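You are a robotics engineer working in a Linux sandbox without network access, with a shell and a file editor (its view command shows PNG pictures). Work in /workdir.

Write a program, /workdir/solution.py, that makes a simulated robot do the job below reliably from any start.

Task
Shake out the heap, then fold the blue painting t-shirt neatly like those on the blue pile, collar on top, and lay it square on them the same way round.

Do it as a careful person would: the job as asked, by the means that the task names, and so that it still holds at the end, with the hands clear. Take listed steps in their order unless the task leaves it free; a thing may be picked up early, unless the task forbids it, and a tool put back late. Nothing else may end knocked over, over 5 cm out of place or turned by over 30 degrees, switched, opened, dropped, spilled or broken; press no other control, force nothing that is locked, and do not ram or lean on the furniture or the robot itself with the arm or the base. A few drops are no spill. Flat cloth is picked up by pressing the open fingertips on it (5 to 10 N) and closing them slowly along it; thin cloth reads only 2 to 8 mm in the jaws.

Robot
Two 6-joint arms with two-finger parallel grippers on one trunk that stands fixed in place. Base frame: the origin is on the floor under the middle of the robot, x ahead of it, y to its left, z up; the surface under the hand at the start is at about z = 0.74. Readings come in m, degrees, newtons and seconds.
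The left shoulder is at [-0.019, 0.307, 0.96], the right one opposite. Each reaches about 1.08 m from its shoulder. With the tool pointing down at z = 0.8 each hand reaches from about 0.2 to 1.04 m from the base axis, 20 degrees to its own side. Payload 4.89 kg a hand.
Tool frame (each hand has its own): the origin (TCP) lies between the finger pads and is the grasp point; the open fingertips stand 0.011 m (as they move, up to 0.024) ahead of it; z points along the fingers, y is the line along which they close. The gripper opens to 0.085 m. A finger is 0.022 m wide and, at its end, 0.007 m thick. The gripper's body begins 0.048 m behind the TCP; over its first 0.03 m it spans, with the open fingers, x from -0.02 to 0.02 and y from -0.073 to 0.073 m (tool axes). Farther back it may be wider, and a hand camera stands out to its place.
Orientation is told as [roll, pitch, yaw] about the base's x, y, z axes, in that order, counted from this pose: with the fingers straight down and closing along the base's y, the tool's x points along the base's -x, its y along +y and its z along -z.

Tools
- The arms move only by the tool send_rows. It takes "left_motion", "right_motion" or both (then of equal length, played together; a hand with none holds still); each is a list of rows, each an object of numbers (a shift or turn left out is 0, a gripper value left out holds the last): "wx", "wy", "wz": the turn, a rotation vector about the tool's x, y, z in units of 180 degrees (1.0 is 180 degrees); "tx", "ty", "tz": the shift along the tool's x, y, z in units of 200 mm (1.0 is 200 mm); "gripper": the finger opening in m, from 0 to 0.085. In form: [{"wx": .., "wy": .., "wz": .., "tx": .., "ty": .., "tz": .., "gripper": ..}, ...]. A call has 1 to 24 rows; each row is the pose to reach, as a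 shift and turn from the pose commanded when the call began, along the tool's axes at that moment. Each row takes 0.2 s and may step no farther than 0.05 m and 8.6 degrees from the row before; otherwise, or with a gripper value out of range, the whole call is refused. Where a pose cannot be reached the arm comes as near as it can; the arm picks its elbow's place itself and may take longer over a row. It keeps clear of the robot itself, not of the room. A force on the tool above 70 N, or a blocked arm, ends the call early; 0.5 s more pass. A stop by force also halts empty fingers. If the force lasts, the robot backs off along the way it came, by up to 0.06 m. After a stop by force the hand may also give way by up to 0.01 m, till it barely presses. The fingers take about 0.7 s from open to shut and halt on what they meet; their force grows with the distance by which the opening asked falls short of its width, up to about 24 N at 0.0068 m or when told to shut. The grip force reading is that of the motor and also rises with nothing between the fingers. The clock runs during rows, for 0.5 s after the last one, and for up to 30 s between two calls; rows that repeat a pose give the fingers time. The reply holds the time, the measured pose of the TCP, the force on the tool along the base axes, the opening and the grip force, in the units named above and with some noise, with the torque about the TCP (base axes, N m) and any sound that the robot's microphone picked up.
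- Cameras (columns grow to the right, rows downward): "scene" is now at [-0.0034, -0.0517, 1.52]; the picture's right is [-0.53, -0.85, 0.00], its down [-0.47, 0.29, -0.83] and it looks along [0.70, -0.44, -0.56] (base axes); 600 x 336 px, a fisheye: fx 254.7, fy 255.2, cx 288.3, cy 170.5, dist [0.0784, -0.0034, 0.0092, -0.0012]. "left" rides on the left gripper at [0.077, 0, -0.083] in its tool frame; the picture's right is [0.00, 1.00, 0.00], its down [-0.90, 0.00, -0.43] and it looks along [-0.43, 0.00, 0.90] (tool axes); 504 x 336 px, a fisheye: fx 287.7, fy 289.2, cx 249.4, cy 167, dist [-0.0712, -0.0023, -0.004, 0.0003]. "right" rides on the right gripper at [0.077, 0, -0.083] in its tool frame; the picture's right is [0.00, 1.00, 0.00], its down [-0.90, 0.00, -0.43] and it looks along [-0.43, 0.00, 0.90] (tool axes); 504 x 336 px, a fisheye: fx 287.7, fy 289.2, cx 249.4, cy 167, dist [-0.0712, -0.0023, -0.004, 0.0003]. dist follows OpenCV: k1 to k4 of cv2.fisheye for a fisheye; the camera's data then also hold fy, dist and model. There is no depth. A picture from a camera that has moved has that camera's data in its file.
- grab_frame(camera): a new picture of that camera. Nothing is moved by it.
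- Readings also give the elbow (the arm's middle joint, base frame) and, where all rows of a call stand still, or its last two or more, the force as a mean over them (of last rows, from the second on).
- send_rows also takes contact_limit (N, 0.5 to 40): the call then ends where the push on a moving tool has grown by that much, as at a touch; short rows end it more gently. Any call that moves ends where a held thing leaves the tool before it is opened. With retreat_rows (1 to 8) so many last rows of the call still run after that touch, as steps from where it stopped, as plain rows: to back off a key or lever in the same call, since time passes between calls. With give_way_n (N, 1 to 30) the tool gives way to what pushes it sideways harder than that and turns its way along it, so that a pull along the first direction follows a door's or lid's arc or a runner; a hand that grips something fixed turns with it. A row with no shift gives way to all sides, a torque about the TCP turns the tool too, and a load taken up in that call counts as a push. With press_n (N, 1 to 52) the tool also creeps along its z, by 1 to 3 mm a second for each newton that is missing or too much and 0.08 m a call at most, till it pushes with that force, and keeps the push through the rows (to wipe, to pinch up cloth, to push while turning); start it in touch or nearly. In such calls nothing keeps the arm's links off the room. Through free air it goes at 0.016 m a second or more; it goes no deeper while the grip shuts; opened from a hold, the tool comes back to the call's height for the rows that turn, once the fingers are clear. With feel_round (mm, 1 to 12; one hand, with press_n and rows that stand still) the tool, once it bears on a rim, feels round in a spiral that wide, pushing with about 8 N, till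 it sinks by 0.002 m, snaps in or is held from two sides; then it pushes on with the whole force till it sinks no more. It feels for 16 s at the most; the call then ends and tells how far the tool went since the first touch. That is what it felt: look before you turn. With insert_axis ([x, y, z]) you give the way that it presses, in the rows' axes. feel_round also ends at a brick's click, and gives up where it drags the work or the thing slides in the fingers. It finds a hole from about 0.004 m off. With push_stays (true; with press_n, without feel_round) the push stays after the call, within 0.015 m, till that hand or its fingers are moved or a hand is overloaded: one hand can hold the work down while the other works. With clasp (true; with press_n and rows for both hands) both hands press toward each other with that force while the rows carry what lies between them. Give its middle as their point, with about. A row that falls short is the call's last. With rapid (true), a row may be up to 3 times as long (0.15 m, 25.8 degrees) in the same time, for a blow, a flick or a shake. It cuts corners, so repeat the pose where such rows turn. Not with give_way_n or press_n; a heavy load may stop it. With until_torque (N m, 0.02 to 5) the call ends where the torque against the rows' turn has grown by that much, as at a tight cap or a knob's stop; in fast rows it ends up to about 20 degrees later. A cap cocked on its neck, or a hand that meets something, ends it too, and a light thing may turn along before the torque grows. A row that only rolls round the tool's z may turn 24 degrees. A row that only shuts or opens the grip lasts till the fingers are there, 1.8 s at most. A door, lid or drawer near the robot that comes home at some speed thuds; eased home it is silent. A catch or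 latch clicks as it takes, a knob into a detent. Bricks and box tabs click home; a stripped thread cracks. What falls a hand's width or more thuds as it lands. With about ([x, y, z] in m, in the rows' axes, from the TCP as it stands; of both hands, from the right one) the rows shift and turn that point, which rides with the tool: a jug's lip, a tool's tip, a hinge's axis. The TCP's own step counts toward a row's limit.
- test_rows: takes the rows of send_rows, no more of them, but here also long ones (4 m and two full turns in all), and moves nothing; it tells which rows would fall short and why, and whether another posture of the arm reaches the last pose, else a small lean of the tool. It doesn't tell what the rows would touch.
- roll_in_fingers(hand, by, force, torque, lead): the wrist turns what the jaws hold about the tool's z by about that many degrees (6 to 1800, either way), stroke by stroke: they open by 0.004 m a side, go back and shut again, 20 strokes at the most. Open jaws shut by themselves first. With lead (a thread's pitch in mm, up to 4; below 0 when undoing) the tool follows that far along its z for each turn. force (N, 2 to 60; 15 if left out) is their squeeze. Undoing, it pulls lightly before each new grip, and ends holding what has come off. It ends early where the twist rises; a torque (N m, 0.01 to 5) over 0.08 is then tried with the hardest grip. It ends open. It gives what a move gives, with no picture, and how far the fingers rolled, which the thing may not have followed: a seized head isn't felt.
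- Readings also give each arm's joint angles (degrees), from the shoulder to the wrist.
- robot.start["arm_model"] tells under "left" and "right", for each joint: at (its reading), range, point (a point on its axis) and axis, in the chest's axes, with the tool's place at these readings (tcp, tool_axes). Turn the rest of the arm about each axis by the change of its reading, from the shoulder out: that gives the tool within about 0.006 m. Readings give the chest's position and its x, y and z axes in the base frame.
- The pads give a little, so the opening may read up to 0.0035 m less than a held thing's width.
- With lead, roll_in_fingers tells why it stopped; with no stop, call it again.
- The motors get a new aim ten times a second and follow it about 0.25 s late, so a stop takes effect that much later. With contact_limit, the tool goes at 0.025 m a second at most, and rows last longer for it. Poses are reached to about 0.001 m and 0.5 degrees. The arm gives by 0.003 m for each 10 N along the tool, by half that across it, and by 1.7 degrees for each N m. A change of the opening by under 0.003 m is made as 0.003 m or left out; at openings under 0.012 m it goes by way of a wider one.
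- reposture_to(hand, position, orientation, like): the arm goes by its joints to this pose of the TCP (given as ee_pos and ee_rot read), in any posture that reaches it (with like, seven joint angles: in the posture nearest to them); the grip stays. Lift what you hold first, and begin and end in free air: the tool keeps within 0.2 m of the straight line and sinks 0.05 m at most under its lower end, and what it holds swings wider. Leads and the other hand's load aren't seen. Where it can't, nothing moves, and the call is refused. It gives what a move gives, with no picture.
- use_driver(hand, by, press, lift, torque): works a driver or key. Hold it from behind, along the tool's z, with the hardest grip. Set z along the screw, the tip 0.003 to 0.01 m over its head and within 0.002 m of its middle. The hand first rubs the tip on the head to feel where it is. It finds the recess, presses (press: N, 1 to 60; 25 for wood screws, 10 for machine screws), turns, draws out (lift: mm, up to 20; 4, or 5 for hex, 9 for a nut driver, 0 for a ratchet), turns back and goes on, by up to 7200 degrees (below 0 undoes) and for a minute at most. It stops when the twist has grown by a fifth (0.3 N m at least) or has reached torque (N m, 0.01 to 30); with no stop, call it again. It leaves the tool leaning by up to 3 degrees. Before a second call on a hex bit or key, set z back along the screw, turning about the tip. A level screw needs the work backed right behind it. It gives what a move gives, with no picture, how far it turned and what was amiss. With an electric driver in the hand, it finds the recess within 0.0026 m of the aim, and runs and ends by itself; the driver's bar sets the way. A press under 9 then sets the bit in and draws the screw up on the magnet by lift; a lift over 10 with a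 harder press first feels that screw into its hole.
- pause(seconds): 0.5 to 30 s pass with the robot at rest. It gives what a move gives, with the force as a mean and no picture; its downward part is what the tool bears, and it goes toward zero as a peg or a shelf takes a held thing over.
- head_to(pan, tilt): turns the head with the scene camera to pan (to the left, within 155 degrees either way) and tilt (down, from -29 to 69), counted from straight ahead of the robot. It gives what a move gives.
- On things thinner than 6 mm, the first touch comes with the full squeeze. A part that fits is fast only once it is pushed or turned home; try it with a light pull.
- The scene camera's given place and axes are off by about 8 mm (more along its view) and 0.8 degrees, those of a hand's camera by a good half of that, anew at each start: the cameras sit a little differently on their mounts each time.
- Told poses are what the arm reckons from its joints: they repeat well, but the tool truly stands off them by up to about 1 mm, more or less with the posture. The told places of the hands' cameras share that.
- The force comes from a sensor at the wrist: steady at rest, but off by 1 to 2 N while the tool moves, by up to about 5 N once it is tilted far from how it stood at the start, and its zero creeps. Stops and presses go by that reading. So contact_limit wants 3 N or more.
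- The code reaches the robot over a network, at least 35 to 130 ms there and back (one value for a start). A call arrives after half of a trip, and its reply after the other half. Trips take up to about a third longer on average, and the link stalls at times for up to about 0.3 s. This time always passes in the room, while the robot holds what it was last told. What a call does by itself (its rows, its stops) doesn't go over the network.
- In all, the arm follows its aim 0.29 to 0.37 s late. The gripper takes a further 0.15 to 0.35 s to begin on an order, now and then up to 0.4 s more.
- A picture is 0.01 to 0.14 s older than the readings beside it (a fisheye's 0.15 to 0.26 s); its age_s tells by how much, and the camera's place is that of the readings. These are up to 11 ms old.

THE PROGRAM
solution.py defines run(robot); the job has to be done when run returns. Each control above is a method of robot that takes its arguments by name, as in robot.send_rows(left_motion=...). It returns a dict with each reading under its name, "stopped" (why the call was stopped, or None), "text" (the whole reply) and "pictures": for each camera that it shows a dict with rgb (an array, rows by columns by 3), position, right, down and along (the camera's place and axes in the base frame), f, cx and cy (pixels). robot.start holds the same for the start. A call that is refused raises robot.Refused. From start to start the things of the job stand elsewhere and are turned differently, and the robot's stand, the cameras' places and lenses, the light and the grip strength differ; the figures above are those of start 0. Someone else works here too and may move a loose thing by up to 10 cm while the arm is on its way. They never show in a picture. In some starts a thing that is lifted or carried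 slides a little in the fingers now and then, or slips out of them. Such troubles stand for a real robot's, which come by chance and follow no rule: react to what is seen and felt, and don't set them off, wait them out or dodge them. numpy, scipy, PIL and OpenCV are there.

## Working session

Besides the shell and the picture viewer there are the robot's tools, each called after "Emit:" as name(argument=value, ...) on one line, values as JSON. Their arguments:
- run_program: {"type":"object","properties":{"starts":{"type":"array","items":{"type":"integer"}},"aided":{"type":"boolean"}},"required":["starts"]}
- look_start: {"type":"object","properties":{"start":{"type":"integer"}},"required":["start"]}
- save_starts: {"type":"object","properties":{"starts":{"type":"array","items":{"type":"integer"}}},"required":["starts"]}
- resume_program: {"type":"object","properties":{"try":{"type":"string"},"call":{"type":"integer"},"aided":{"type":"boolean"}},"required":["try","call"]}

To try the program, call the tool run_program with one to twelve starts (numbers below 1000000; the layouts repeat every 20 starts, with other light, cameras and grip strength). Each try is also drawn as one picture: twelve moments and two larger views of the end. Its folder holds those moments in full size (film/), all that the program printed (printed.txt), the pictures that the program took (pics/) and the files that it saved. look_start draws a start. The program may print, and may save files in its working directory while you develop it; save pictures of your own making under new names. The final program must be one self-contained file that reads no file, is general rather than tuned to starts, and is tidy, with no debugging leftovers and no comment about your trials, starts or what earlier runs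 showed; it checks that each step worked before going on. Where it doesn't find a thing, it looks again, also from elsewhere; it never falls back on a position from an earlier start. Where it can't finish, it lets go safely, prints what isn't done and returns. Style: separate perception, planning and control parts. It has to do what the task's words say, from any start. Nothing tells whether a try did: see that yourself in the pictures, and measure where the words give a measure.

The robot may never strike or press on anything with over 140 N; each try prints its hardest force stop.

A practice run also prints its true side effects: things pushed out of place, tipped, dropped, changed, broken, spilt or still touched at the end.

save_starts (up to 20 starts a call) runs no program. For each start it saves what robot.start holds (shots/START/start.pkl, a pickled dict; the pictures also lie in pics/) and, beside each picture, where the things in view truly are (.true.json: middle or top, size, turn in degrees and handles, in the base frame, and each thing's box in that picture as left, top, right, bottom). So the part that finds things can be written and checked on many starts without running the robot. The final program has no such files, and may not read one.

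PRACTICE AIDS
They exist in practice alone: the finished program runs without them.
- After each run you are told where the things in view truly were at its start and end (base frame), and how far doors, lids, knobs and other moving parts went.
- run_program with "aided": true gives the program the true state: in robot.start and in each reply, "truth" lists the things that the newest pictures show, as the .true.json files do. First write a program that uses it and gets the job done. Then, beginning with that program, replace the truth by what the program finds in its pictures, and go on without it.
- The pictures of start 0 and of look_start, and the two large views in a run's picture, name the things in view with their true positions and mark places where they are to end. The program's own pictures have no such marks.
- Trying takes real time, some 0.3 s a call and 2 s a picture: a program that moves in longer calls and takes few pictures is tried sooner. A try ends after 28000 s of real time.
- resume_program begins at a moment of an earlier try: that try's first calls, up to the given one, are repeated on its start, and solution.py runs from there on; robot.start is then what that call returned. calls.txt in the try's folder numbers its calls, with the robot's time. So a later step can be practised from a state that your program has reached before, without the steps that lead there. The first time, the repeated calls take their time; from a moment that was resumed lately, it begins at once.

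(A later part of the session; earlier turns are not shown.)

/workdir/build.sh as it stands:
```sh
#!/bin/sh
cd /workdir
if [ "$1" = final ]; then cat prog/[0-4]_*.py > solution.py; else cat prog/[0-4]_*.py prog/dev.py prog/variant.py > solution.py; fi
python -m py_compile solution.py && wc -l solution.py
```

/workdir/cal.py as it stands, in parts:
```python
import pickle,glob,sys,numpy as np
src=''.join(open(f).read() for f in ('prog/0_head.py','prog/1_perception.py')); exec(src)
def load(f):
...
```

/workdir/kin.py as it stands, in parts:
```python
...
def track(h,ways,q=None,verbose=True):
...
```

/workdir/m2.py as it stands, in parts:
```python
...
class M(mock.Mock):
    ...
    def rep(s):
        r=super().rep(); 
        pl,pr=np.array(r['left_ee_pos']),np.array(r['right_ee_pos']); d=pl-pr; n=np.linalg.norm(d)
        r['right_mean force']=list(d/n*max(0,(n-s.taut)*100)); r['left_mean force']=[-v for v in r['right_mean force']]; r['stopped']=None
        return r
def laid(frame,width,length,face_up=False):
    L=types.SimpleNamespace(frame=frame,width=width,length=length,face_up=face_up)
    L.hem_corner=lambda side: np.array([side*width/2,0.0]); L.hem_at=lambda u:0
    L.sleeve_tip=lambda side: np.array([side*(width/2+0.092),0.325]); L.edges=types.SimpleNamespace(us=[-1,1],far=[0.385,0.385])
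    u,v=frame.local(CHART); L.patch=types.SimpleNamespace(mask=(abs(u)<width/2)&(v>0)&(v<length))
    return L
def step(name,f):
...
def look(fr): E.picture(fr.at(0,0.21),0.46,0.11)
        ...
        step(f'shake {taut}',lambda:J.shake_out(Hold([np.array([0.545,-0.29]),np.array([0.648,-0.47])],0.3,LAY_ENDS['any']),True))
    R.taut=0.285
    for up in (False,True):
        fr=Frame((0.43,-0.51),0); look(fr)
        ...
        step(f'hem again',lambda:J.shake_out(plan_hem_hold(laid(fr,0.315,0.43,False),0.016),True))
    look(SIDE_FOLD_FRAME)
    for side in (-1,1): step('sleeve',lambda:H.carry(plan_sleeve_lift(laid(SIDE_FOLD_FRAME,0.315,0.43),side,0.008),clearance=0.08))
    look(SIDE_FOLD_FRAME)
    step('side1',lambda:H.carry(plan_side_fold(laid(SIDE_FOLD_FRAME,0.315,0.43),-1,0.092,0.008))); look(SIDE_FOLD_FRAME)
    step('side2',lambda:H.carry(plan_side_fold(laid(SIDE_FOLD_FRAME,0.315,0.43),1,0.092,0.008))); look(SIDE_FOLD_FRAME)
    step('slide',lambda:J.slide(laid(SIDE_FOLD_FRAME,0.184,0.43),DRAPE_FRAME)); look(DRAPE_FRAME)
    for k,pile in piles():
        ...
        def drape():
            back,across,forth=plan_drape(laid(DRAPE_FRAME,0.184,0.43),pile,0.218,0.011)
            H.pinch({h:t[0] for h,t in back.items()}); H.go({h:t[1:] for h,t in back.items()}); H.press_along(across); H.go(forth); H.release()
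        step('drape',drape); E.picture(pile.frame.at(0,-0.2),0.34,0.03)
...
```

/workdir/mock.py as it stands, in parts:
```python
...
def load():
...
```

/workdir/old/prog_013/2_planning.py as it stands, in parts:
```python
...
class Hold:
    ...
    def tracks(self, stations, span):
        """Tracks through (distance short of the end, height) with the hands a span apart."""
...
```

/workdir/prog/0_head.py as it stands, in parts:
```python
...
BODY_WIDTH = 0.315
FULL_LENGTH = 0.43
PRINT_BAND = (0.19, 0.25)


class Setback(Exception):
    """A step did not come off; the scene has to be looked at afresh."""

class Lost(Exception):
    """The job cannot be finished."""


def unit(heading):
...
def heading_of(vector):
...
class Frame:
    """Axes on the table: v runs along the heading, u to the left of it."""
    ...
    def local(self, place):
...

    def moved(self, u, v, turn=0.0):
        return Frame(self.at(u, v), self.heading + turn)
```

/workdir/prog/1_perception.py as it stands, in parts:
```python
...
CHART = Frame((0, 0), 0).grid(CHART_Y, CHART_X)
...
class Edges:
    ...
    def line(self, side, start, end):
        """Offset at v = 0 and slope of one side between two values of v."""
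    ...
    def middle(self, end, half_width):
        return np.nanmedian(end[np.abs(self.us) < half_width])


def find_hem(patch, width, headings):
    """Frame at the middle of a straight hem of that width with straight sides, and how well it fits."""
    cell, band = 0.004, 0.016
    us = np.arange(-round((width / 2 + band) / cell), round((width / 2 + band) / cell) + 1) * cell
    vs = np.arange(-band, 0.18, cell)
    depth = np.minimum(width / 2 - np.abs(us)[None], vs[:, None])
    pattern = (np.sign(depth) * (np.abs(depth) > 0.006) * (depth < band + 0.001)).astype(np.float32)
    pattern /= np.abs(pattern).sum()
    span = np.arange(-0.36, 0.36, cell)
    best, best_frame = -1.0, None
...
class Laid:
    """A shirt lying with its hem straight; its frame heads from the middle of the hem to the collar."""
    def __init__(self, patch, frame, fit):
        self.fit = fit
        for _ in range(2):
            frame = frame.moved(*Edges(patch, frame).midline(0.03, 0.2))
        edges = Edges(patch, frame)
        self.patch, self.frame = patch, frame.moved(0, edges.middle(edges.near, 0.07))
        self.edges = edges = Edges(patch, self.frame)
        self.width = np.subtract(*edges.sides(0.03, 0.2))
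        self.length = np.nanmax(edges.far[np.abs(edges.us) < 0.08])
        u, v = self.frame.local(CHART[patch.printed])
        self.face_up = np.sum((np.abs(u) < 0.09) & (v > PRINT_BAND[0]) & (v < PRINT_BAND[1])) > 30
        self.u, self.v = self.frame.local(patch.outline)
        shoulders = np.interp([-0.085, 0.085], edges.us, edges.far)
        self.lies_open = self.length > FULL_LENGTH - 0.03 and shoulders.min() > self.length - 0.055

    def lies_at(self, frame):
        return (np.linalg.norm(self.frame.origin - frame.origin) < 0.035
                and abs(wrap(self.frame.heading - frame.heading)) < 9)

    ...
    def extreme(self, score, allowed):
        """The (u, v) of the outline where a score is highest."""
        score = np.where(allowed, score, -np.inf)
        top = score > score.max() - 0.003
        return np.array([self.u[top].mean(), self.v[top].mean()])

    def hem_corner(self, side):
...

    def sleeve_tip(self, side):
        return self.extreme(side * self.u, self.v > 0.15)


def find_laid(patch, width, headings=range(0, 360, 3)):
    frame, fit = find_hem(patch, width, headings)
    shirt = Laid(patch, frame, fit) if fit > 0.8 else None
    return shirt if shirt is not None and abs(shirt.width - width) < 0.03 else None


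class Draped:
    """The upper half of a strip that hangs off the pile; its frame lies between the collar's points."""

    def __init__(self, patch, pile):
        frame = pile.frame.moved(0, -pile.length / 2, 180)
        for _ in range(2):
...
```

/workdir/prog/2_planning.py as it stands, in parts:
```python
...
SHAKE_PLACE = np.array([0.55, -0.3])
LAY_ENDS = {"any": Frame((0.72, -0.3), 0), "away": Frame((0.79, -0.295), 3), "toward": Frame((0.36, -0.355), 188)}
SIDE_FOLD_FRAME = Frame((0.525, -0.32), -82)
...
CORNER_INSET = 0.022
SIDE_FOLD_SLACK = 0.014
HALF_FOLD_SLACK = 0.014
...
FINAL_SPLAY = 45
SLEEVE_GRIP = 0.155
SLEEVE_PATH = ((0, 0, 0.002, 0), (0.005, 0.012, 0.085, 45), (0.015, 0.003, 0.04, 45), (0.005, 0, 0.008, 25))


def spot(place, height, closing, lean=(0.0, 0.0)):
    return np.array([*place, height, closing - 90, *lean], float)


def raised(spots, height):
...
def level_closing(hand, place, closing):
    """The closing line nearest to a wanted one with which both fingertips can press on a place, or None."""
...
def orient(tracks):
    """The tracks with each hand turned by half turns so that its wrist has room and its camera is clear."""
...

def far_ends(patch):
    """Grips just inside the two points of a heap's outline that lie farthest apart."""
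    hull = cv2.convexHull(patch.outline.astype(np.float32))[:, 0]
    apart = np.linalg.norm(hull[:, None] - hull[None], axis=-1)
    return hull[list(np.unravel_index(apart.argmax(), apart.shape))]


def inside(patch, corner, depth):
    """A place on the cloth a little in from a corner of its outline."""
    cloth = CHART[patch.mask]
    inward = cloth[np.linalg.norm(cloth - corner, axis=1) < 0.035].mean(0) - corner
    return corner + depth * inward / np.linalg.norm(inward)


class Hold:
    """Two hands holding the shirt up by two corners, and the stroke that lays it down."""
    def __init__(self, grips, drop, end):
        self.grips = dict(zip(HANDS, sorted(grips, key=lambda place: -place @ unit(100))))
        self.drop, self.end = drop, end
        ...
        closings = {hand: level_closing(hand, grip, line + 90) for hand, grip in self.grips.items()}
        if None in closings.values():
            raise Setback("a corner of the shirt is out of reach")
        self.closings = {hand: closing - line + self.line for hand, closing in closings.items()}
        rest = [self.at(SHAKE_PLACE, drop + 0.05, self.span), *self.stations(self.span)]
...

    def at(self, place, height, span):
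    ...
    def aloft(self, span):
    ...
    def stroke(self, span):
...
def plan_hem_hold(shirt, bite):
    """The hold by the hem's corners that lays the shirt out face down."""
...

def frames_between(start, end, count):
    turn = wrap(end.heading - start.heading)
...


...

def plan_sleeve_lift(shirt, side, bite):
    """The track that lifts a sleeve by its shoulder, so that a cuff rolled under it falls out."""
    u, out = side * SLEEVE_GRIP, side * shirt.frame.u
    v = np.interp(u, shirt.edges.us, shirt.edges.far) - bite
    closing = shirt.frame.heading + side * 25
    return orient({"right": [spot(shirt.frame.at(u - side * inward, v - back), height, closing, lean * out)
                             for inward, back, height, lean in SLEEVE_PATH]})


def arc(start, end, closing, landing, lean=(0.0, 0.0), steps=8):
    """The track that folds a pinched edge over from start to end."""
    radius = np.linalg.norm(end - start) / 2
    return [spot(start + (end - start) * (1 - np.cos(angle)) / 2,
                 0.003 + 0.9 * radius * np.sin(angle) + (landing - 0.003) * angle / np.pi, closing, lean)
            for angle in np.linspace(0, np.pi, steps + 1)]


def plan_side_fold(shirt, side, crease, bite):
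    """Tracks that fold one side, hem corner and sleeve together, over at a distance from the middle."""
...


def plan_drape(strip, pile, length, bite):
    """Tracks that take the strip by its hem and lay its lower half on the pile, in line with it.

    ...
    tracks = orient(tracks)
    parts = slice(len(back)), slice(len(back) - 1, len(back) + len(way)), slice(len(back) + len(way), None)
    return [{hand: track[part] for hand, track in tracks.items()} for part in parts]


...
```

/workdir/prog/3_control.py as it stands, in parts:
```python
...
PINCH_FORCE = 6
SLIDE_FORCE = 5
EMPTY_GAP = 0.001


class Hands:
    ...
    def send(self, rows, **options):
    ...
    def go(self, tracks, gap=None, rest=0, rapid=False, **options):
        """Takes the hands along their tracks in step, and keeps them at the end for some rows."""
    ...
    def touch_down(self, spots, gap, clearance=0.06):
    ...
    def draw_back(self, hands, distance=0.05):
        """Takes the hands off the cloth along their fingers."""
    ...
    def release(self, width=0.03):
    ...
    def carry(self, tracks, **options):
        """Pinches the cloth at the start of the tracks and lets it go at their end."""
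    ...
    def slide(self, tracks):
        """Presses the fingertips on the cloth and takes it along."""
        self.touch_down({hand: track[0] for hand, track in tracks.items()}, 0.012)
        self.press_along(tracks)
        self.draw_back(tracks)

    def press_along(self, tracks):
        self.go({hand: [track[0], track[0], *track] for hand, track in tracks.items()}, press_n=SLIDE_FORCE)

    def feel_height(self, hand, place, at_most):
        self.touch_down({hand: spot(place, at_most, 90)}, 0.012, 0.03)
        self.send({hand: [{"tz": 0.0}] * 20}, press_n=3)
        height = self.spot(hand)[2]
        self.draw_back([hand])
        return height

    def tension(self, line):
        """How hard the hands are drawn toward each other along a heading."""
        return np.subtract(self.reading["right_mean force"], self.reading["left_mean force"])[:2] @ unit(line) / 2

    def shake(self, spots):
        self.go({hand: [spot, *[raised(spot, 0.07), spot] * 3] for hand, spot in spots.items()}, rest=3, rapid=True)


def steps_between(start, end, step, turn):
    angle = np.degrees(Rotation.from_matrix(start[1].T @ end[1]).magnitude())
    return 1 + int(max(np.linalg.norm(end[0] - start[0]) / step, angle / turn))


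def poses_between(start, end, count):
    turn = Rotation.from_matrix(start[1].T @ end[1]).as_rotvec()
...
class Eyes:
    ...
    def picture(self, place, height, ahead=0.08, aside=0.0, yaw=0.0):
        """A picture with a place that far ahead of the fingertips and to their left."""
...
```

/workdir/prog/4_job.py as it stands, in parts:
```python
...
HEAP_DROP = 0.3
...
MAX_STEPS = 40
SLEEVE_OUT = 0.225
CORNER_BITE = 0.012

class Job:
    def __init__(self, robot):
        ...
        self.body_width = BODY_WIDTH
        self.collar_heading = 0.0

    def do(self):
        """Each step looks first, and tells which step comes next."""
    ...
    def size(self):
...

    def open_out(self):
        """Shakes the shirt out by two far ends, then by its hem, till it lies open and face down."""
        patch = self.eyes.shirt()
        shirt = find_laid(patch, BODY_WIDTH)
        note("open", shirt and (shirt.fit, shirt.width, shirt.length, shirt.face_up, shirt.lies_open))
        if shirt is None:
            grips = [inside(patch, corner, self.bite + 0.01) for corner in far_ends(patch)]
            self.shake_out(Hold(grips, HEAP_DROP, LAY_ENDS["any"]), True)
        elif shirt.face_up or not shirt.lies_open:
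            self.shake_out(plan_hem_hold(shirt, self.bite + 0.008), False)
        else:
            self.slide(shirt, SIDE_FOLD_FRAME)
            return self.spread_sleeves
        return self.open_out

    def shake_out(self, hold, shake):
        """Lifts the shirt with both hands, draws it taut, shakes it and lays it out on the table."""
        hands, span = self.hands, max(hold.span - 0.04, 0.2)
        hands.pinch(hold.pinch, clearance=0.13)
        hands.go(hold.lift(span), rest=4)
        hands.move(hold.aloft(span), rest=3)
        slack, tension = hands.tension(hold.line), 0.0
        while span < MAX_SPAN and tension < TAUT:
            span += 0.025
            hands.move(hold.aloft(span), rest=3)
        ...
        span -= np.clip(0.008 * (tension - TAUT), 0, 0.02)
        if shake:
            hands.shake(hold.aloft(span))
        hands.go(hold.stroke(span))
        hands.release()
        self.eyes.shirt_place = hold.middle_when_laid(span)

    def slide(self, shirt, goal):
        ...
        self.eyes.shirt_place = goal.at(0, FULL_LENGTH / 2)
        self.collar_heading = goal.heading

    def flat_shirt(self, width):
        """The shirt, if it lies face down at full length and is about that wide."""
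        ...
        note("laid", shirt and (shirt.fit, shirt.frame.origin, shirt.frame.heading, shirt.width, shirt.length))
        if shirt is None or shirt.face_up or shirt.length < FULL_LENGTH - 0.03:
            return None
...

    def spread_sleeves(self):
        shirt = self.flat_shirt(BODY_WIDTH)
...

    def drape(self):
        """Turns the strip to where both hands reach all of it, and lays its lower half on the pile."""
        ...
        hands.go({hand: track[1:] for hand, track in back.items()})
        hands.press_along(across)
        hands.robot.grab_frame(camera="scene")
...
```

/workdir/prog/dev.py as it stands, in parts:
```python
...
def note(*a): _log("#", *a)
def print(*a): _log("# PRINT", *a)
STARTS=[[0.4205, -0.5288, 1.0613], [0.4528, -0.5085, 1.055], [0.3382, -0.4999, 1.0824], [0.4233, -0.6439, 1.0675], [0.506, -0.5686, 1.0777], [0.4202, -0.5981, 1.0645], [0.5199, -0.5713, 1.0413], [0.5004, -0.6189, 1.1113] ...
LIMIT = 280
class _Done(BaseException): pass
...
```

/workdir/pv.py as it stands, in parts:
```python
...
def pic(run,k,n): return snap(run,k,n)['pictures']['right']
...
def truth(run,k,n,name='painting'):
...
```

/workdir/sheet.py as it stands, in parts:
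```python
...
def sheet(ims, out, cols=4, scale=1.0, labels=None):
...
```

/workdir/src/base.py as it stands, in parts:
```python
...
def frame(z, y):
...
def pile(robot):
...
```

```bash
cd /workdir && cp -r prog old/prog_017 && python - <<'E'
import pickle,glob,numpy as np
for k in (0,1,3,4,6,7,8,9,13,15,16,17):
    out=[]
    for f in sorted(glob.glob(f'runs/017_start{k}/snap_*.pkl'))[:24]:
        r=pickle.load(open(f,'rb'))
        if 'right' in r['pictures']: out.append(r['right_wrist_force'][2])
    print(k,out)
print([k for k in r.keys()])
E
grep -h 'feel_height' runs/017_start{0,9,3}/log.txt | cut -c1-200
```

```text
[3.9s/6] c3 survey/feel_height/touch_down/move/go 5 stop: None r: [0.6652, -0.0275, 0.8605] [0.0, 0.2, 0.0] F[0.3, 0.5, 0.2] g0.012 0.0
[5.0s/7] c4 survey/feel_height/touch_down/go 2 stop: None r: [0.6646, -0.0281, 0.8279] [0.2, -0.2, 0.0] F[0.7, 0.8, 0.9] g0.012 0.1
[9.7s/14] c5 survey/feel_height 20 stop: None r: [0.6642, -0.0281, 0.8195] [0.2, -0.2, 0.0] F[0.1, -0.1, 0.8] g0.012 0.1
[10.8s/15] c6 survey/feel_height/draw_back/move/go 2 stop: None r: [0.6643, -0.0281, 0.8691] [0.3, -0.2, 0.0] F[0.0, 0.2, 0.7] g0.012 0.0
[4.2s/6] c3 survey/feel_height/touch_down/move/go 4 stop: None r: [0.6242, -0.0706, 0.8589] [0.2, 0.1, -0.1] F[0.0, -0.3, 1.2] g0.0121 0.0
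[5.3s/7] c4 survey/feel_height/touch_down/go 2 stop: None r: [0.6229, -0.0706, 0.8294] [-0.2, -0.2, -0.1] F[-0.8, -0.5, 0.4] g0.0121 0.1
[10.0s/13] c5 survey/feel_height 20 stop: None r: [0.6234, -0.0703, 0.8121] [-0.2, -0.2, -0.1] F[-0.2, -0.1, 0.4] g0.0121 0.2
[11.1s/14] c6 survey/feel_height/draw_back/move/go 2 stop: None r: [0.6232, -0.0707, 0.863] [-0.1, -0.3, -0.1] F[0.8, 0.2, 0.0] g0.0121 0.1
[4.3s/7] c3 survey/feel_height/touch_down/move/go 4 stop: None r: [0.691, -0.1264, 0.8594] [0.1, -0.3, -0.2] F[0.4, -1.2, -0.3] g0.0119 0.1
[5.5s/8] c4 survey/feel_height/touch_down/go 2 stop: None r: [0.6905, -0.1268, 0.829] [-0.2, 0.2, 0.4] F[0.1, -0.1, 0.1] g0.0119 0.0
[10.3s/15] c5 survey/feel_height 20 stop: None r: [0.6906, -0.1269, 0.8043] [-0.2, 0.2, 0.3] F[-0.5, -0.2, 0.5] g0.0119 0.1
[11.4s/17] c6 survey/feel_height/draw_back/move/go 2 stop: None r: [0.6904, -0.1271, 0.8533] [-0.2, 0.1, 0.3] F[0.4, 0.6, -1.3] g0.0119 0.1Traceback (most recent call last):
  File "<stdin>", line 6, in <module>
KeyError: 'right_wrist_force'
```

```bash
cd /workdir && for k in 0 1 3 4 6 7 8 9 13 15 16 17; do echo -n "$k: "; grep 'shirt/camera/picture' runs/017_start$k/log.txt | head -16 | sed 's/.* r: .*F\[[^,]*, [^,]*, \([^]]*\)\].*/\1/' | tr '\n' ' '; echo; done; python - <<'E'
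from pv import *
from sheet import sheet
sheet([pic('017',13,n)['rgb'] for n in (12,13,14,20)],'view/s.png',2,1,['']*4)
E
```

```text
0: 0.0 0.2 -0.9 0.0 -0.2 0.3 0.3 0.6 0.1 0.0 0.3 1.0 0.1 0.0 
1: -0.1 0.2 -0.3 0.0 -0.1 -0.4 -0.4 0.0 -0.2 -0.2 -0.3 -0.1 -0.3 -0.2 -0.3 -0.1 
3: -1.1 -1.2 -0.6 -0.4 -0.9 -0.7 -1.8 -1.3 -0.5 -1.0 -0.1 
4: -0.3 -0.4 -0.7 -0.1 -0.4 -0.1 -0.5 -0.1 -0.1 -0.1 -0.3 -0.1 0.1 -0.3 -0.4 -0.3 
6: -0.5 0.5 -0.4 -0.3 -0.9 -0.9 -0.7 -0.6 -0.6 
7: -0.1 0.1 0.0 -0.3 -0.3 -0.2 -0.4 0.2 0.2 -0.2 0.4 
8: 0.2 -0.7 -0.5 -0.2 -0.7 -0.3 -0.7 -0.6 -0.4 -0.5 -0.3 0.0 
9: 0.2 0.1 0.0 0.2 0.5 0.6 0.5 0.3 0.7 
13: -0.3 0.1 -0.1 -0.6 -0.2 -0.8 -0.9 -0.8 -0.4 -0.8 -0.5 -0.7 -1.0 -0.8 -0.6 -1.0 
15: -0.3 -0.2 -0.7 0.1 -0.3 -0.3 -0.1 -0.2 0.0 0.0 
16: -0.6 -0.7 -0.6 -0.6 -0.2 -0.1 -0.5 -0.6 -1.0 -0.9 -0.6 -0.1 -0.7 
17: -0.6 0.2 -0.2 0.0 0.2 -0.3 -0.6 -0.2 0.0 0.0 -0.1 -0.1 -0.2 -0.5 
```

View /workdir/view/s.png

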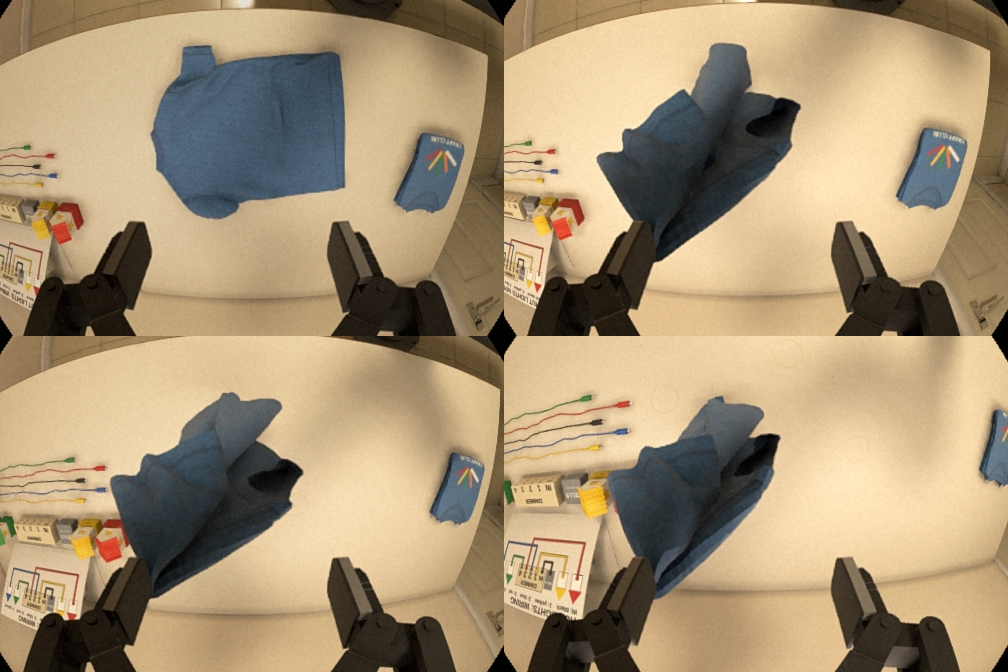

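```bash
cd /workdir && python - <<'E'
def sub(p,a,b,n=1):
    s=open(p).read(); assert s.count(a)>=1,(p,a); open(p,'w').write(s.replace(a,b) if n==0 else s.replace(a,b,n))
def between(p,a,b,new):
    s=open(p).read(); i=s.index(a); j=s.index(b,i) if b else len(s); open(p,'w').write(s[:i]+new+s[j:])
H,P,L,C,J=[f'prog/{n}.py' for n in ('0_head','1_perception','2_planning','3_control','4_job')]
sub(H,"PRINT_BAND = (0.19, 0.25)\n","PRINT_BAND = (0.19, 0.25)\nCOLLAR_POINT = 0.052\nCUFF_OUT, CUFF_DOWN = 0.246, 0.105\n")
sub(H,"""    def moved(self, u, v, turn=0.0):""","""    def mirror(self, place):
        u, v = self.local(place)
        return self.at(-u, v)

    def moved(self, u, v, turn=0.0):""")
between(P,"        shoulders = np.interp([-0.085","    def lies_at","""        self.neck = np.mean([self.extreme(self.v, np.abs(self.u - side * COLLAR_POINT) < 0.035) for side in (1, -1)], 0)
        self.lies_open = self.length > FULL_LENGTH - 0.05 and all(self.shoulder_sag(side, 0.09) < 0.03 for side in (1, -1))

""")
between(P,"    def sleeve_tip","\n\ndef find_laid","""    def sleeve_tip(self, side):
        return self.extreme(side * self.u + 0.3 * self.v, self.v > 0.2)

    def top_at(self, u):
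        return np.interp(u, self.edges.us, np.nan_to_num(self.edges.far))

    def shoulder_sag(self, side, out):
        \"\"\"How far the top edge, that far out from the neck, falls short of that of a flat shirt.\"\"\"
        drop = np.interp(out, [COLLAR_POINT, 0.15, CUFF_OUT], [0.0, 0.043, CUFF_DOWN - 0.005])
        return self.neck[1] - drop - self.top_at(self.neck[0] + side * out)

    def sleeve_is_flat(self, side):
        return (side * (self.sleeve_tip(side)[0] - self.neck[0]) > CUFF_OUT - 0.018
                and np.abs(self.shoulder_sag(side, np.linspace(0.09, 0.21, 9))).max() < 0.018)
""")
sub(P,"""        score = np.where(allowed, score, -np.inf)
""","""        if not allowed.any():
            raise Setback("a part of the shirt is not where it should be")
        score = np.where(allowed, score, -np.inf)
""")
# planning
sub(L,'"away": Frame((0.79, -0.295), 3)','"away": Frame((0.768, -0.29), 3)')
between(L,"SLEEVE_GRIP = ","\n\ndef spot(","""SLEEVE_GRIP = 0.15
SLEEVE_PATH = ((0, 0, 0.002, 0), (0.02, 0.03, 0.11, 0), (0.065, 0.008, 0.012, 0))
SLEEVE_STRETCH = 0.008
HANDOVER = np.array([0.55, -0.32])
TABLE_FRONT = 0.325
""")
between(L,"def far_ends","def inside","""def corner_pairs(patch, pile, trail):
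    \"\"\"Pairs of corners to hold a crumpled shirt by, the most promising first.

    An edge that trailed when the shirt was laid down has fallen open, so its ends come before the
    two corners that lie farthest apart.
    \"\"\"
    u, v = pile.frame.local(patch.outline)
    off_pile = (np.abs(u) > pile.width / 2 + 0.035) | (np.abs(v) > pile.length / 2 + 0.035)
    outline = patch.outline[off_pile & (patch.outline[:, 0] > TABLE_FRONT)]
    if len(outline) < 3:
        return []
    hull = cv2.convexHull(outline.astype(np.float32))[:, 0]
    apart = np.linalg.norm(hull[:, None] - hull[None], axis=-1)
    pairs = [hull[list(np.unravel_index(apart.argmax(), apart.shape))]]
    if trail is not None:
        pairs[:0] = [hull[[np.argmax(hull @ unit(trail + turn)) for turn in turns]]
                     for turns in ((50, -50), (0, 120), (0, -120))]
    return [pair for pair in pairs if np.linalg.norm(pair[0] - pair[1]) > 0.15]


""")
sub(L,"""        if None in closings.values():
            raise Setback("a corner of the shirt is out of reach")
""","""        for hand, closing in closings.items():
            if closing is None:
                raise OutOfReach(self.grips[hand])
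""")
sub(H,'''class Lost(Exception):''','''class OutOfReach(Exception):
    """The hand that should pinch the cloth at a place does not get there."""

    def __init__(self, place):
        super().__init__("a corner of the shirt is out of reach")
        self.place = place


class Lost(Exception):''')
sub(L,"def frames_between(","""def plan_fetch(grip, height=0.03):
    \"\"\"The track on which the right hand drags a part of the shirt to where both hands reach it.\"\"\"
    closing = level_closing("right", grip, heading_of(HANDOVER - grip))
    if closing is None:
        raise Lost("the shirt is out of reach")
    return orient({"right": [spot(grip, 0.002, closing), spot(grip, height, closing), spot(HANDOVER, 0.015, closing)]})


def frames_between(""")
between(L,"def plan_sleeve_lift","def arc(","""def plan_sleeve_lift(shirt, side, bite):
    \"\"\"The track that lifts a sleeve by its shoulder and sets it down farther in, so that its cuff trails free.\"\"\"
    u, out = shirt.neck[0] + side * SLEEVE_GRIP, side * shirt.frame.u
    v, closing = shirt.top_at(u) - bite, shirt.frame.heading + side * 25
    return orient({"right": [spot(shirt.frame.at(u - side * inward, v - back), height, closing, lean * out)
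                             for inward, back, height, lean in SLEEVE_PATH]})


def plan_sleeve_pull(shirt, side, bite):
    \"\"\"The track that draws a sleeve out flat by the tip of its cuff.\"\"\"
    tip = shirt.frame.at(*shirt.sleeve_tip(side))
    grip = inside(shirt.patch, tip, bite)
    way = shirt.frame.at(shirt.neck[0] + side * (CUFF_OUT + SLEEVE_STRETCH), shirt.neck[1] - CUFF_DOWN) - tip
    return orient({"right": [spot(grip + share * way, height, shirt.frame.heading + 90)
                             for share, height in ((0, 0.002), (0.3, 0.025), (0.8, 0.02), (1, 0.006))]})


""")
between(L,"def plan_side_fold","def plan_drape","""def plan_side_fold(shirt, side, at_hem, at_neck, bite):
    \"\"\"Tracks that fold one side over, by its hem corner and its sleeve, along a line with these values of u.\"\"\"
    ends = shirt.frame.at(np.array([at_hem, at_neck]) + side * SIDE_FOLD_SLACK / 2, np.array([0.0, shirt.neck[1]]))
    crease = Frame(ends[0], heading_of(ends[1] - ends[0]))
    grips = {"left": shirt.frame.at(*shirt.hem_corner(side) + [-side * bite, 0.016]),
             "right": shirt.frame.at(*shirt.sleeve_tip(side) + [-side * (bite + 0.004), 0])}
    return orient({hand: arc(grip, crease.mirror(grip), crease.heading + 90, landing=0.008 if hand == "left" else 0.012)
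                   for hand, grip in grips.items()})


""")
sub(L,"    parts = slice(len(back)), slice(len(back) - 1, len(back) + len(way)), slice(len(back) + len(way), None)","    parts = slice(len(back)), slice(len(back), len(back) + len(way)), slice(len(back) + len(way), None)")
# control
between(C,"        self.press_along(tracks)\n","    def tension","""        self.go({hand: [track[0], track[0], *track] for hand, track in tracks.items()}, press_n=SLIDE_FORCE)
        self.draw_back(tracks)

    def bear_down(self, hands, force):
        \"\"\"Lets the hands sink till they press on what lies under them, and tells the heights of the fingertips.\"\"\"
        for _ in range(5):
            self.send({hand: [{"tz": 0.0}] * 6 for hand in hands}, press_n=force)
            if all(self.reading[f"{hand}_wrist_force"][2] > force / 2 for hand in hands):
                return {hand: self.spot(hand)[2] for hand in hands}
        raise Setback("the fingertips meet nothing")

    def shove(self, tracks):
        \"\"\"Presses what the fingers hold on the cloth under it, and takes both along.\"\"\"
        heights = self.bear_down(tracks, SHOVE_FORCE)
        self.go({hand: [raised(spot, heights[hand] - spot[2]) for spot in track] for hand, track in tracks.items()})

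    def feel_height(self, hand, place, at_most):
        self.touch_down({hand: spot(place, at_most, 90)}, 0.012, 0.03)
        height = self.bear_down([hand], FEEL_FORCE)[hand]
        self.draw_back([hand])
        return height

""")
sub(C,"SLIDE_FORCE = 5\n","SLIDE_FORCE = 5\nSHOVE_FORCE = 7\nFEEL_FORCE = 7\n")
# job
between(J,"    def open_out(self)","    def shake_out","""    def open_out(self):
        \"\"\"Shakes the shirt out by two corners, then by its hem, till it lies open and face down.\"\"\"
        patch = self.eyes.shirt()
        shirt = find_laid(patch, BODY_WIDTH)
        note("open", shirt and (shirt.fit, shirt.width, shirt.length, shirt.face_up, shirt.lies_open))
        if shirt is not None and shirt.lies_open and not shirt.face_up and self.shaken:
            self.slide(shirt, SIDE_FOLD_FRAME)
            return self.fold_near_side
        try:
            self.shake_out(plan_hem_hold(shirt, self.bite + 0.008) if shirt is not None else self.corner_hold(patch))
        except OutOfReach as corner:
            self.hands.carry(plan_fetch(corner.place))
        return self.open_out

    def corner_hold(self, patch):
        pairs = corner_pairs(patch, self.eyes.pile, self.trail)
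        if not pairs:
            raise OutOfReach(patch.centre)
        grips = [inside(patch, corner, self.bite + 0.01) for corner in pairs[0]]
        if self.shaken:
            return Hold(grips, FULL_LENGTH + 0.01, LAY_ENDS["away"])
        return Hold(grips, HEAP_DROP, LAY_ENDS["any"])

""")
sub(J,"def shake_out(self, hold, shake):","def shake_out(self, hold):")
sub(J,"""        if shake:
            hands.shake(hold.aloft(span))
        hands.go(hold.stroke(span))
        hands.release()
""","""        hands.shake(hold.aloft(span))
        hands.go(hold.stroke(span))
        hands.release()
        self.shaken, self.trail, self.sleeve_rounds = True, hold.end.heading + 180, 0
""")
sub(J,"        self.collar_heading = 0.0\n","        self.collar_heading = 0.0\n        self.shaken, self.trail, self.sleeve_rounds = False, None, 0\n")
sub(J,"        self.collar_heading = goal.heading\n","        self.collar_heading, self.trail = goal.heading, None\n")
sub(J,"shirt.length < FULL_LENGTH - 0.03:","shirt.length < FULL_LENGTH - 0.06:")
between(J,"    def spread_sleeves","    def drape(self)","""    def spread_sleeves(self, shirt, sides):
        \"\"\"Frees the cuffs of rumpled sleeves and draws them out flat.\"\"\"
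        self.sleeve_rounds += 1
        for side in sides:
            self.hands.carry(plan_sleeve_lift(shirt, side, self.bite + 0.003), clearance=0.08)
        shirt = Laid(self.eyes.shirt(), shirt.frame, 1)
        for side in sides:
            self.hands.carry(plan_sleeve_pull(shirt, side, self.bite + 0.006), clearance=0.08)

    def fold_near_side(self):
        shirt = self.flat_shirt(BODY_WIDTH)
        if shirt is None or not shirt.lies_at(SIDE_FOLD_FRAME):
            return self.open_out
        note("sleeves", [(shirt.sleeve_tip(side) - shirt.neck, shirt.sleeve_is_flat(side)) for side in (-1, 1)], shirt.neck)
        rumpled = [side for side in (-1, 1) if not shirt.sleeve_is_flat(side)]
        if rumpled and self.sleeve_rounds < SLEEVE_ROUNDS:
            self.spread_sleeves(shirt, rumpled)
            return self.fold_near_side
        self.body_width = shirt.width
        half = self.size[0] / 2
        self.hands.carry(plan_side_fold(shirt, -1, -half, shirt.neck[0] - half, self.bite))
        return self.fold_far_side

    def fold_far_side(self):
        \"\"\"Makes the strip as wide as the pile, and keeps the collar in its middle as far as that allows.\"\"\"
        width = self.size[0]
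        shirt = self.flat_shirt((self.body_width + width) / 2)
        if shirt is None:
            return self.open_out
        offset, slope = shirt.edges.line(shirt.edges.right, 0.03, shirt.length - 0.07)
        crease = offset + slope * shirt.neck[1]
        note("crease", offset, crease, shirt.neck)
        at_neck = np.clip(2 * shirt.neck[0] - crease, crease + width - 0.008, crease + width + 0.008)
        self.hands.carry(plan_side_fold(shirt, 1, offset + width, at_neck, self.bite))
        return self.drape

""")
sub(J,"hands.press_along(across)","hands.shove(across)")
sub(J,"SLEEVE_OUT = 0.225\n","SLEEVE_ROUNDS = 2\n")
sub('prog/dev.py',"LIMIT = 280","LIMIT = 340")
E
cat > prog/variant.py <<'E'
def variant(k):
    global SLEEVE_PATH, SLEEVE_GRIP, CORNER_BITE
    if k in (1, 3, 9, 16):
        SLEEVE_PATH = ((0, 0, 0.002, 0), (0.01, 0.025, 0.1, 30), (0.05, 0.005, 0.012, 20))
    if k in (6, 8, 13, 17):
        SLEEVE_PATH = ((0, 0, 0.002, 0), (-0.01, 0.035, 0.13, 0), (0.05, 0.005, 0.012, 0))
    if k in (3, 4, 6, 15): CORNER_BITE = 0.018
E
sed -n '/^class Laid/,/^def find_laid/p' prog/1_perception.py
```

```text
class Laid:
    """A shirt lying with its hem straight; its frame heads from the middle of the hem to the collar."""

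    def __init__(self, patch, frame, fit):
        self.fit = fit
        for _ in range(2):
            frame = frame.moved(*Edges(patch, frame).midline(0.03, 0.2))
        edges = Edges(patch, frame)
        self.patch, self.frame = patch, frame.moved(0, edges.middle(edges.near, 0.07))
        self.edges = edges = Edges(patch, self.frame)
        self.width = np.subtract(*edges.sides(0.03, 0.2))
        self.length = np.nanmax(edges.far[np.abs(edges.us) < 0.08])
        u, v = self.frame.local(CHART[patch.printed])
        self.face_up = np.sum((np.abs(u) < 0.09) & (v > PRINT_BAND[0]) & (v < PRINT_BAND[1])) > 30
        self.u, self.v = self.frame.local(patch.outline)
        self.neck = np.mean([self.extreme(self.v, np.abs(self.u - side * COLLAR_POINT) < 0.035) for side in (1, -1)], 0)
        self.lies_open = self.length > FULL_LENGTH - 0.05 and all(self.shoulder_sag(side, 0.09) < 0.03 for side in (1, -1))

    def lies_at(self, frame):
        return (np.linalg.norm(self.frame.origin - frame.origin) < 0.035
                and abs(wrap(self.frame.heading - frame.heading)) < 9)

    def hem_at(self, u):
        return np.interp(u, self.edges.us, self.edges.near)

    def extreme(self, score, allowed):
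        """The (u, v) of the outline where a score is highest."""
        if not allowed.any():
            raise Setback("a part of the shirt is not where it should be")
        score = np.where(allowed, score, -np.inf)
        top = score > score.max() - 0.003
        return np.array([self.u[top].mean(), self.v[top].mean()])

    def hem_corner(self, side):
        return self.extreme(side * self.u - self.v, self.v < 0.1)

    def sleeve_tip(self, side):
        return self.extreme(side * self.u + 0.3 * self.v, self.v > 0.2)

    def top_at(self, u):
        return np.interp(u, self.edges.us, np.nan_to_num(self.edges.far))

    def shoulder_sag(self, side, out):
        """How far the top edge, that far out from the neck, falls short of that of a flat shirt."""
        drop = np.interp(out, [COLLAR_POINT, 0.15, CUFF_OUT], [0.0, 0.043, CUFF_DOWN - 0.005])
        return self.neck[1] - drop - self.top_at(self.neck[0] + side * out)

    def sleeve_is_flat(self, side):
        return (side * (self.sleeve_tip(side)[0] - self.neck[0]) > CUFF_OUT - 0.018
                and np.abs(self.shoulder_sag(side, np.linspace(0.09, 0.21, 9))).max() < 0.018)


def find_laid(patch, width, headings=range(0, 360, 3)):
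```

```bash
cd /workdir && cat > ed.py <<'E'
def sub(p,a,b,n=1):
    s=open(p).read(); assert s.count(a)>=1,(p,a); open(p,'w').write(s.replace(a,b) if n==0 else s.replace(a,b,n))
def between(p,a,b,new):
    s=open(p).read(); i=s.index(a); j=s.index(b,i) if b else len(s); open(p,'w').write(s[:i]+new+s[j:])
H,P,L,C,J=[f'/workdir/prog/{n}.py' for n in ('0_head','1_perception','2_planning','3_control','4_job')]
E
python - <<'E'
from ed import *
between(P,"        self.neck = np.mean(","        self.lies_open","        self.neck = edges.neck()\n")
sub(P,"        self.length = np.nanmax(edges.far[np.abs(edges.us) < 0.08])\n","        self.length = edges.top_at(np.linspace(-0.09, 0.09, 91)).max()\n")
between(P,"    def top_at(self, u)","    def shoulder_sag","")
sub(P,"self.top_at(self.neck[0]","self.edges.top_at(self.neck[0]")
sub(L,"shirt.top_at(u)","shirt.edges.top_at(u)")
sub(P,"""        return np.nanmedian(end[np.abs(self.us) < half_width])
""","""        return np.nanmedian(end[np.abs(self.us) < half_width])

    def top_at(self, u):
        return np.interp(u, self.us, np.nan_to_num(self.far, nan=self.vs[0]))

    def neck(self):
        \"\"\"The (u, v) between the two points of the collar, which stand out from the far edge.\"\"\"
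        middles, around = np.arange(-0.06, 0.06, 0.001), np.linspace(-0.008, 0.008, 9)
        points = np.mean([self.top_at(middles[:, None] + side * COLLAR_POINT + around) for side in (1, -1)], 0)
        best = points.mean(1).argmax()
        return np.array([middles[best], points[best].max()])
""")
E
python - <<'E'
from pv import *
np.set_printoptions(precision=0,suppress=True,linewidth=200)
for k,ns in ((7,(12,13,14,16)),(3,(12,13,14,15)),(15,(12,13,14,15)),(8,(13,16,17,18)),(9,(11,12,13,14)),(16,(13,14,15,16)),(0,(15,16,17,19)),(6,(11,12,13,14)),(17,(12,13,14,15))):
    for n,w in zip(ns,(0.315,0.315,0.249,0.182)):
        s=find_laid(patch('017',k,n),w); t=truth('017',k,n)[0]
        o,sl=s.edges.line(s.edges.right,0.03,s.length-0.07)
        print(k,n,'neck',s.neck*1000,'true',np.array(s.frame.local(t['neck'][:2]))*1000,s.lies_open,[s.sleeve_is_flat(x) for x in (-1,1)] if w>.3 else '', 'w',round(s.width,3),'crease',np.array([o,o+sl*0.42])*1000,'top',t['top_z'])
E
```

```text
7 12 neck [  6. 426.] true [  5. 415.] True [np.True_, np.False_] w 0.322 crease [-126. -259.] top 0.768
7 13 neck [  8. 430.] true [  7. 419.] True [np.True_, np.False_] w 0.322 crease [-128. -250.] top 0.785
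7 14 neck [-34. 432.] true [-36. 423.] False  w 0.242 crease [-126. -111.] top 0.785
7 16 neck [ -2. 437.] true [ -2. 426.] False  w 0.184 crease [-96. -81.] top 0.775
3 12 neck [  8. 428.] true [ 10. 416.] True [np.True_, np.False_] w 0.322 crease [-126. -247.] top 0.772
3 13 neck [ 12. 430.] true [ 12. 419.] True [np.True_, np.False_] w 0.318 crease [-128. -239.] top 0.78
3 14 neck [-42. 430.] true [-44. 418.] False  w 0.242 crease [-121. -121.] top 0.778
3 15 neck [-10. 436.] true [ -8. 426.] False  w 0.184 crease [-94. -89.] top 0.776
15 12 neck [ -2. 429.] true [ -4. 418.] True [np.True_, np.False_] w 0.32 crease [-125. -256.] top 0.773
15 13 neck [  7. 430.] true [  5. 419.] True [np.True_, np.False_] w 0.318 crease [-127. -244.] top 0.777
15 14 neck [-46. 430.] true [-47. 419.] False  w 0.238 crease [-119. -119.] top 0.775
15 15 neck [ -3. 434.] true [ -3. 422.] False  w 0.182 crease [-96. -81.] top 0.769
8 13 neck [  7. 428.] true [  5. 415.] True [np.True_, np.False_] w 0.324 crease [-134. -246.] top 0.769
8 16 neck [  6. 429.] true [  4. 416.] True [np.True_, np.False_] w 0.322 crease [-131. -247.] top 0.779
8 17 neck [-36. 435.] true [-37. 423.] False  w 0.238 crease [-124. -109.] top 0.775
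8 18 neck [  1. 437.] true [ -0. 423.] False  w 0.184 crease [-97. -77.] top 0.775
9 11 neck [  2. 419.] true [ -1. 417.] True [np.False_, np.True_] w 0.322 crease [-145. -211.] top 0.764
9 12 neck [ 10. 431.] true [ 10. 428.] False [np.False_, np.True_] w 0.318 crease [-156. -166.] top 0.783
9 13 neck [-24. 436.] true [-24. 430.] True  w 0.246 crease [-123. -123.] top 0.784
9 14 neck [ 28. 434.] true [ 29. 427.] False  w 0.182 crease [-95. -75.] top 0.784
16 13 neck [ -4. 402.] true [-11. 398.] True [np.False_, np.True_] w 0.318 crease [-149. -193.] top 0.77
16 14 neck [ -2. 412.] true [ -4. 405.] False [np.False_, np.True_] w 0.314 crease [-153. -169.] top 0.772
16 15 neck [-18. 435.] true [-17. 432.] False  w 0.246 crease [-128. -118.] top 0.777
16 16 neck [ 34. 431.] true [ 34. 426.] False  w 0.182 crease [-101.  -71.] top 0.78
0 15 neck [  8. 433.] true [  8. 423.] True [np.False_, np.False_] w 0.322 crease [-143. -203.] top 0.769
0 16 neck [  6. 433.] true [  7. 422.] True [np.False_, np.True_] w 0.324 crease [-140. -210.] top 0.766
0 17 neck [-46. 436.] true [-45. 425.] False  w 0.236 crease [-119. -119.] top 0.774
0 19 neck [  0. 440.] true [  2. 427.] False  w 0.178 crease [-90. -81.] top 0.777
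6 11 neck [ 10. 429.] true [  9. 418.] True [np.False_, np.False_] w 0.322 crease [-139. -211.] top 0.766
6 12 neck [  8. 430.] true [  8. 417.] True [np.False_, np.False_] w 0.322 crease [-143. -209.] top 0.774
6 13 neck [-30. 433.] true [-30. 422.] True  w 0.242 crease [-121. -121.] top 0.772
6 14 neck [  6. 438.] true [  7. 427.] False  w 0.182 crease [-94. -84.] top 0.786
17 12 neck [  7. 423.] true [  5. 412.] True [np.False_, np.False_] w 0.322 crease [-139. -207.] top 0.772
17 13 neck [  5. 430.] true [  3. 419.] True [np.False_, np.False_] w 0.322 crease [-135. -226.] top 0.769
17 14 neck [-24. 432.] true [-27. 420.] True  w 0.242 crease [-125. -110.] top 0.772
17 15 neck [  6. 436.] true [  4. 425.] False  w 0.19 crease [-101.  -81.] top 0.787
```

```bash
cd /workdir && python - <<'E'
from ed import *
sub(L,"SIDE_FOLD_SLACK = 0.014","SIDE_FOLD_SLACK = np.array([0.005, 0.014])")
sub(L,"side * SIDE_FOLD_SLACK / 2","side * SIDE_FOLD_SLACK")
M='/workdir/m2.py'
sub(M,"L.edges=types.SimpleNamespace(us=[-1,1],far=[0.385,0.385])","L.edges=types.SimpleNamespace(top_at=lambda u:0.385); L.neck=np.array([0,0.43])")
sub(M,"r['stopped']=None","r['stopped']=None; r['left_wrist_force']=r['right_wrist_force']=[0,0,7]")
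sub(M,",True))","))",0)
sub(M,"    look(SIDE_FOLD_FRAME)\n    step('side1'","""    for side in (-1,1):
        s=laid(SIDE_FOLD_FRAME,0.315,0.43); s.sleeve_tip=lambda side: np.array([side*0.18,0.32]); s.patch.mask=np.linalg.norm(CHART-SIDE_FOLD_FRAME.at(0,0.32),axis=-1)<0.18
        step('pull',lambda:H.carry(plan_sleeve_pull(s,side,0.014),clearance=0.08))
    look(SIDE_FOLD_FRAME)
    step('side1'""")
sub(M,"-1,0.092,0.008","-1,-0.092,-0.092,0.008"); sub(M,",1,0.092,0.008",",1,0.092,0.092,0.008")
sub(M,"H.press_along(across)","H.shove(across)")
sub(M,"    R.taut=0.285\n","""    for taut in (0.25,0.45,0.55):
        R.taut=taut; E.picture((0.59,-0.38),0.46,0.11)
        step(f'again {taut}',lambda:J.shake_out(Hold([np.array([0.4,-0.3]),np.array([0.42,-0.55])],0.44,LAY_ENDS['away'])))
    step('fetch',lambda:H.carry(plan_fetch(np.array([0.8,-0.6]))))
    R.taut=0.285
""")
E
./build.sh && python m2.py 2>&1 | grep -v "0.01[45]), 'grip', 'grip'" | cut -c1-260 | tail -60
```

```text
1240 solution.py
   shake 0.39 28.6   shake 0.43 31.4   shake 0.48 34.2   again 0.25 22.2   again 0.45 33.4   again 0.55 39.0   fetch 9.0
call 132 t 229.8 {'left': array([ 0.36, -0.35,  0.78]), 'right': array([ 0.4 , -0.64,  0.78])} {'right shelf/wall': ('grip', 7, array([ 0.82, -0.56,  1.31]))}
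   hem False 23.0
call 136 t 239.4 {'left': array([ 0.39, -0.37,  0.83]), 'right': array([ 0.73, -0.56,  0.83])} {'close': (np.float64(0.024), 'w1', 'upper', 6)}
   slide 9.0
call 149 t 266.6 {'left': array([ 0.36, -0.36,  0.78]), 'right': array([ 0.4 , -0.64,  0.78])} {'right shelf/wall': ('grip', 7, array([ 0.82, -0.56,  1.31]))}
   hem again 23.0   hem True 22.6   slide 11.2   hem again 22.8   sleeve 7.4   sleeve 7.2   pull 7.2   pull 6.8   side1 10.0   side2 10.0   slide 10.40 [ 0.705 -0.018] -7.0
   drape 19.0
   last 14.81 [ 0.811 -0.124] 2.0
   drape 18.4
   last 14.83 [ 0.727 -0.118] 10.0
   drape 17.8
   last 14.84 [ 0.663 -0.058] -15.0
   drape 19.0
   last 15.06 [ 0.794 -0.119] 3.0
   drape 17.8
   last 14.88 [ 0.773 -0.039] 20.0
   drape 18.2
   last 14.69 [ 0.659 -0.066] 11.0
   drape 17.8
   last 15.010 [ 0.681 -0.061] -19.0
   drape 19.0
   last 15.011 [ 0.662 -0.036] -5.0
   drape 18.4
   last 14.813 [ 0.655 -0.052] -7.0
   drape 18.4
   last 14.814 [ 0.673 -0.077] 2.0
   drape 18.4
   last 14.815 [ 0.656 -0.06 ] 16.0
   drape 17.8
   last 14.616 [ 0.781 -0.004] -1.0
   drape 18.4
   last 14.817 [ 0.679 -0.044] -21.0
   drape 19.0
   last 15.018 [ 0.695 -0.127] 11.0
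   drape 17.8
   last 14.819 [ 0.769 -0.134] 14.0
   drape 17.8
   last 14.6
```

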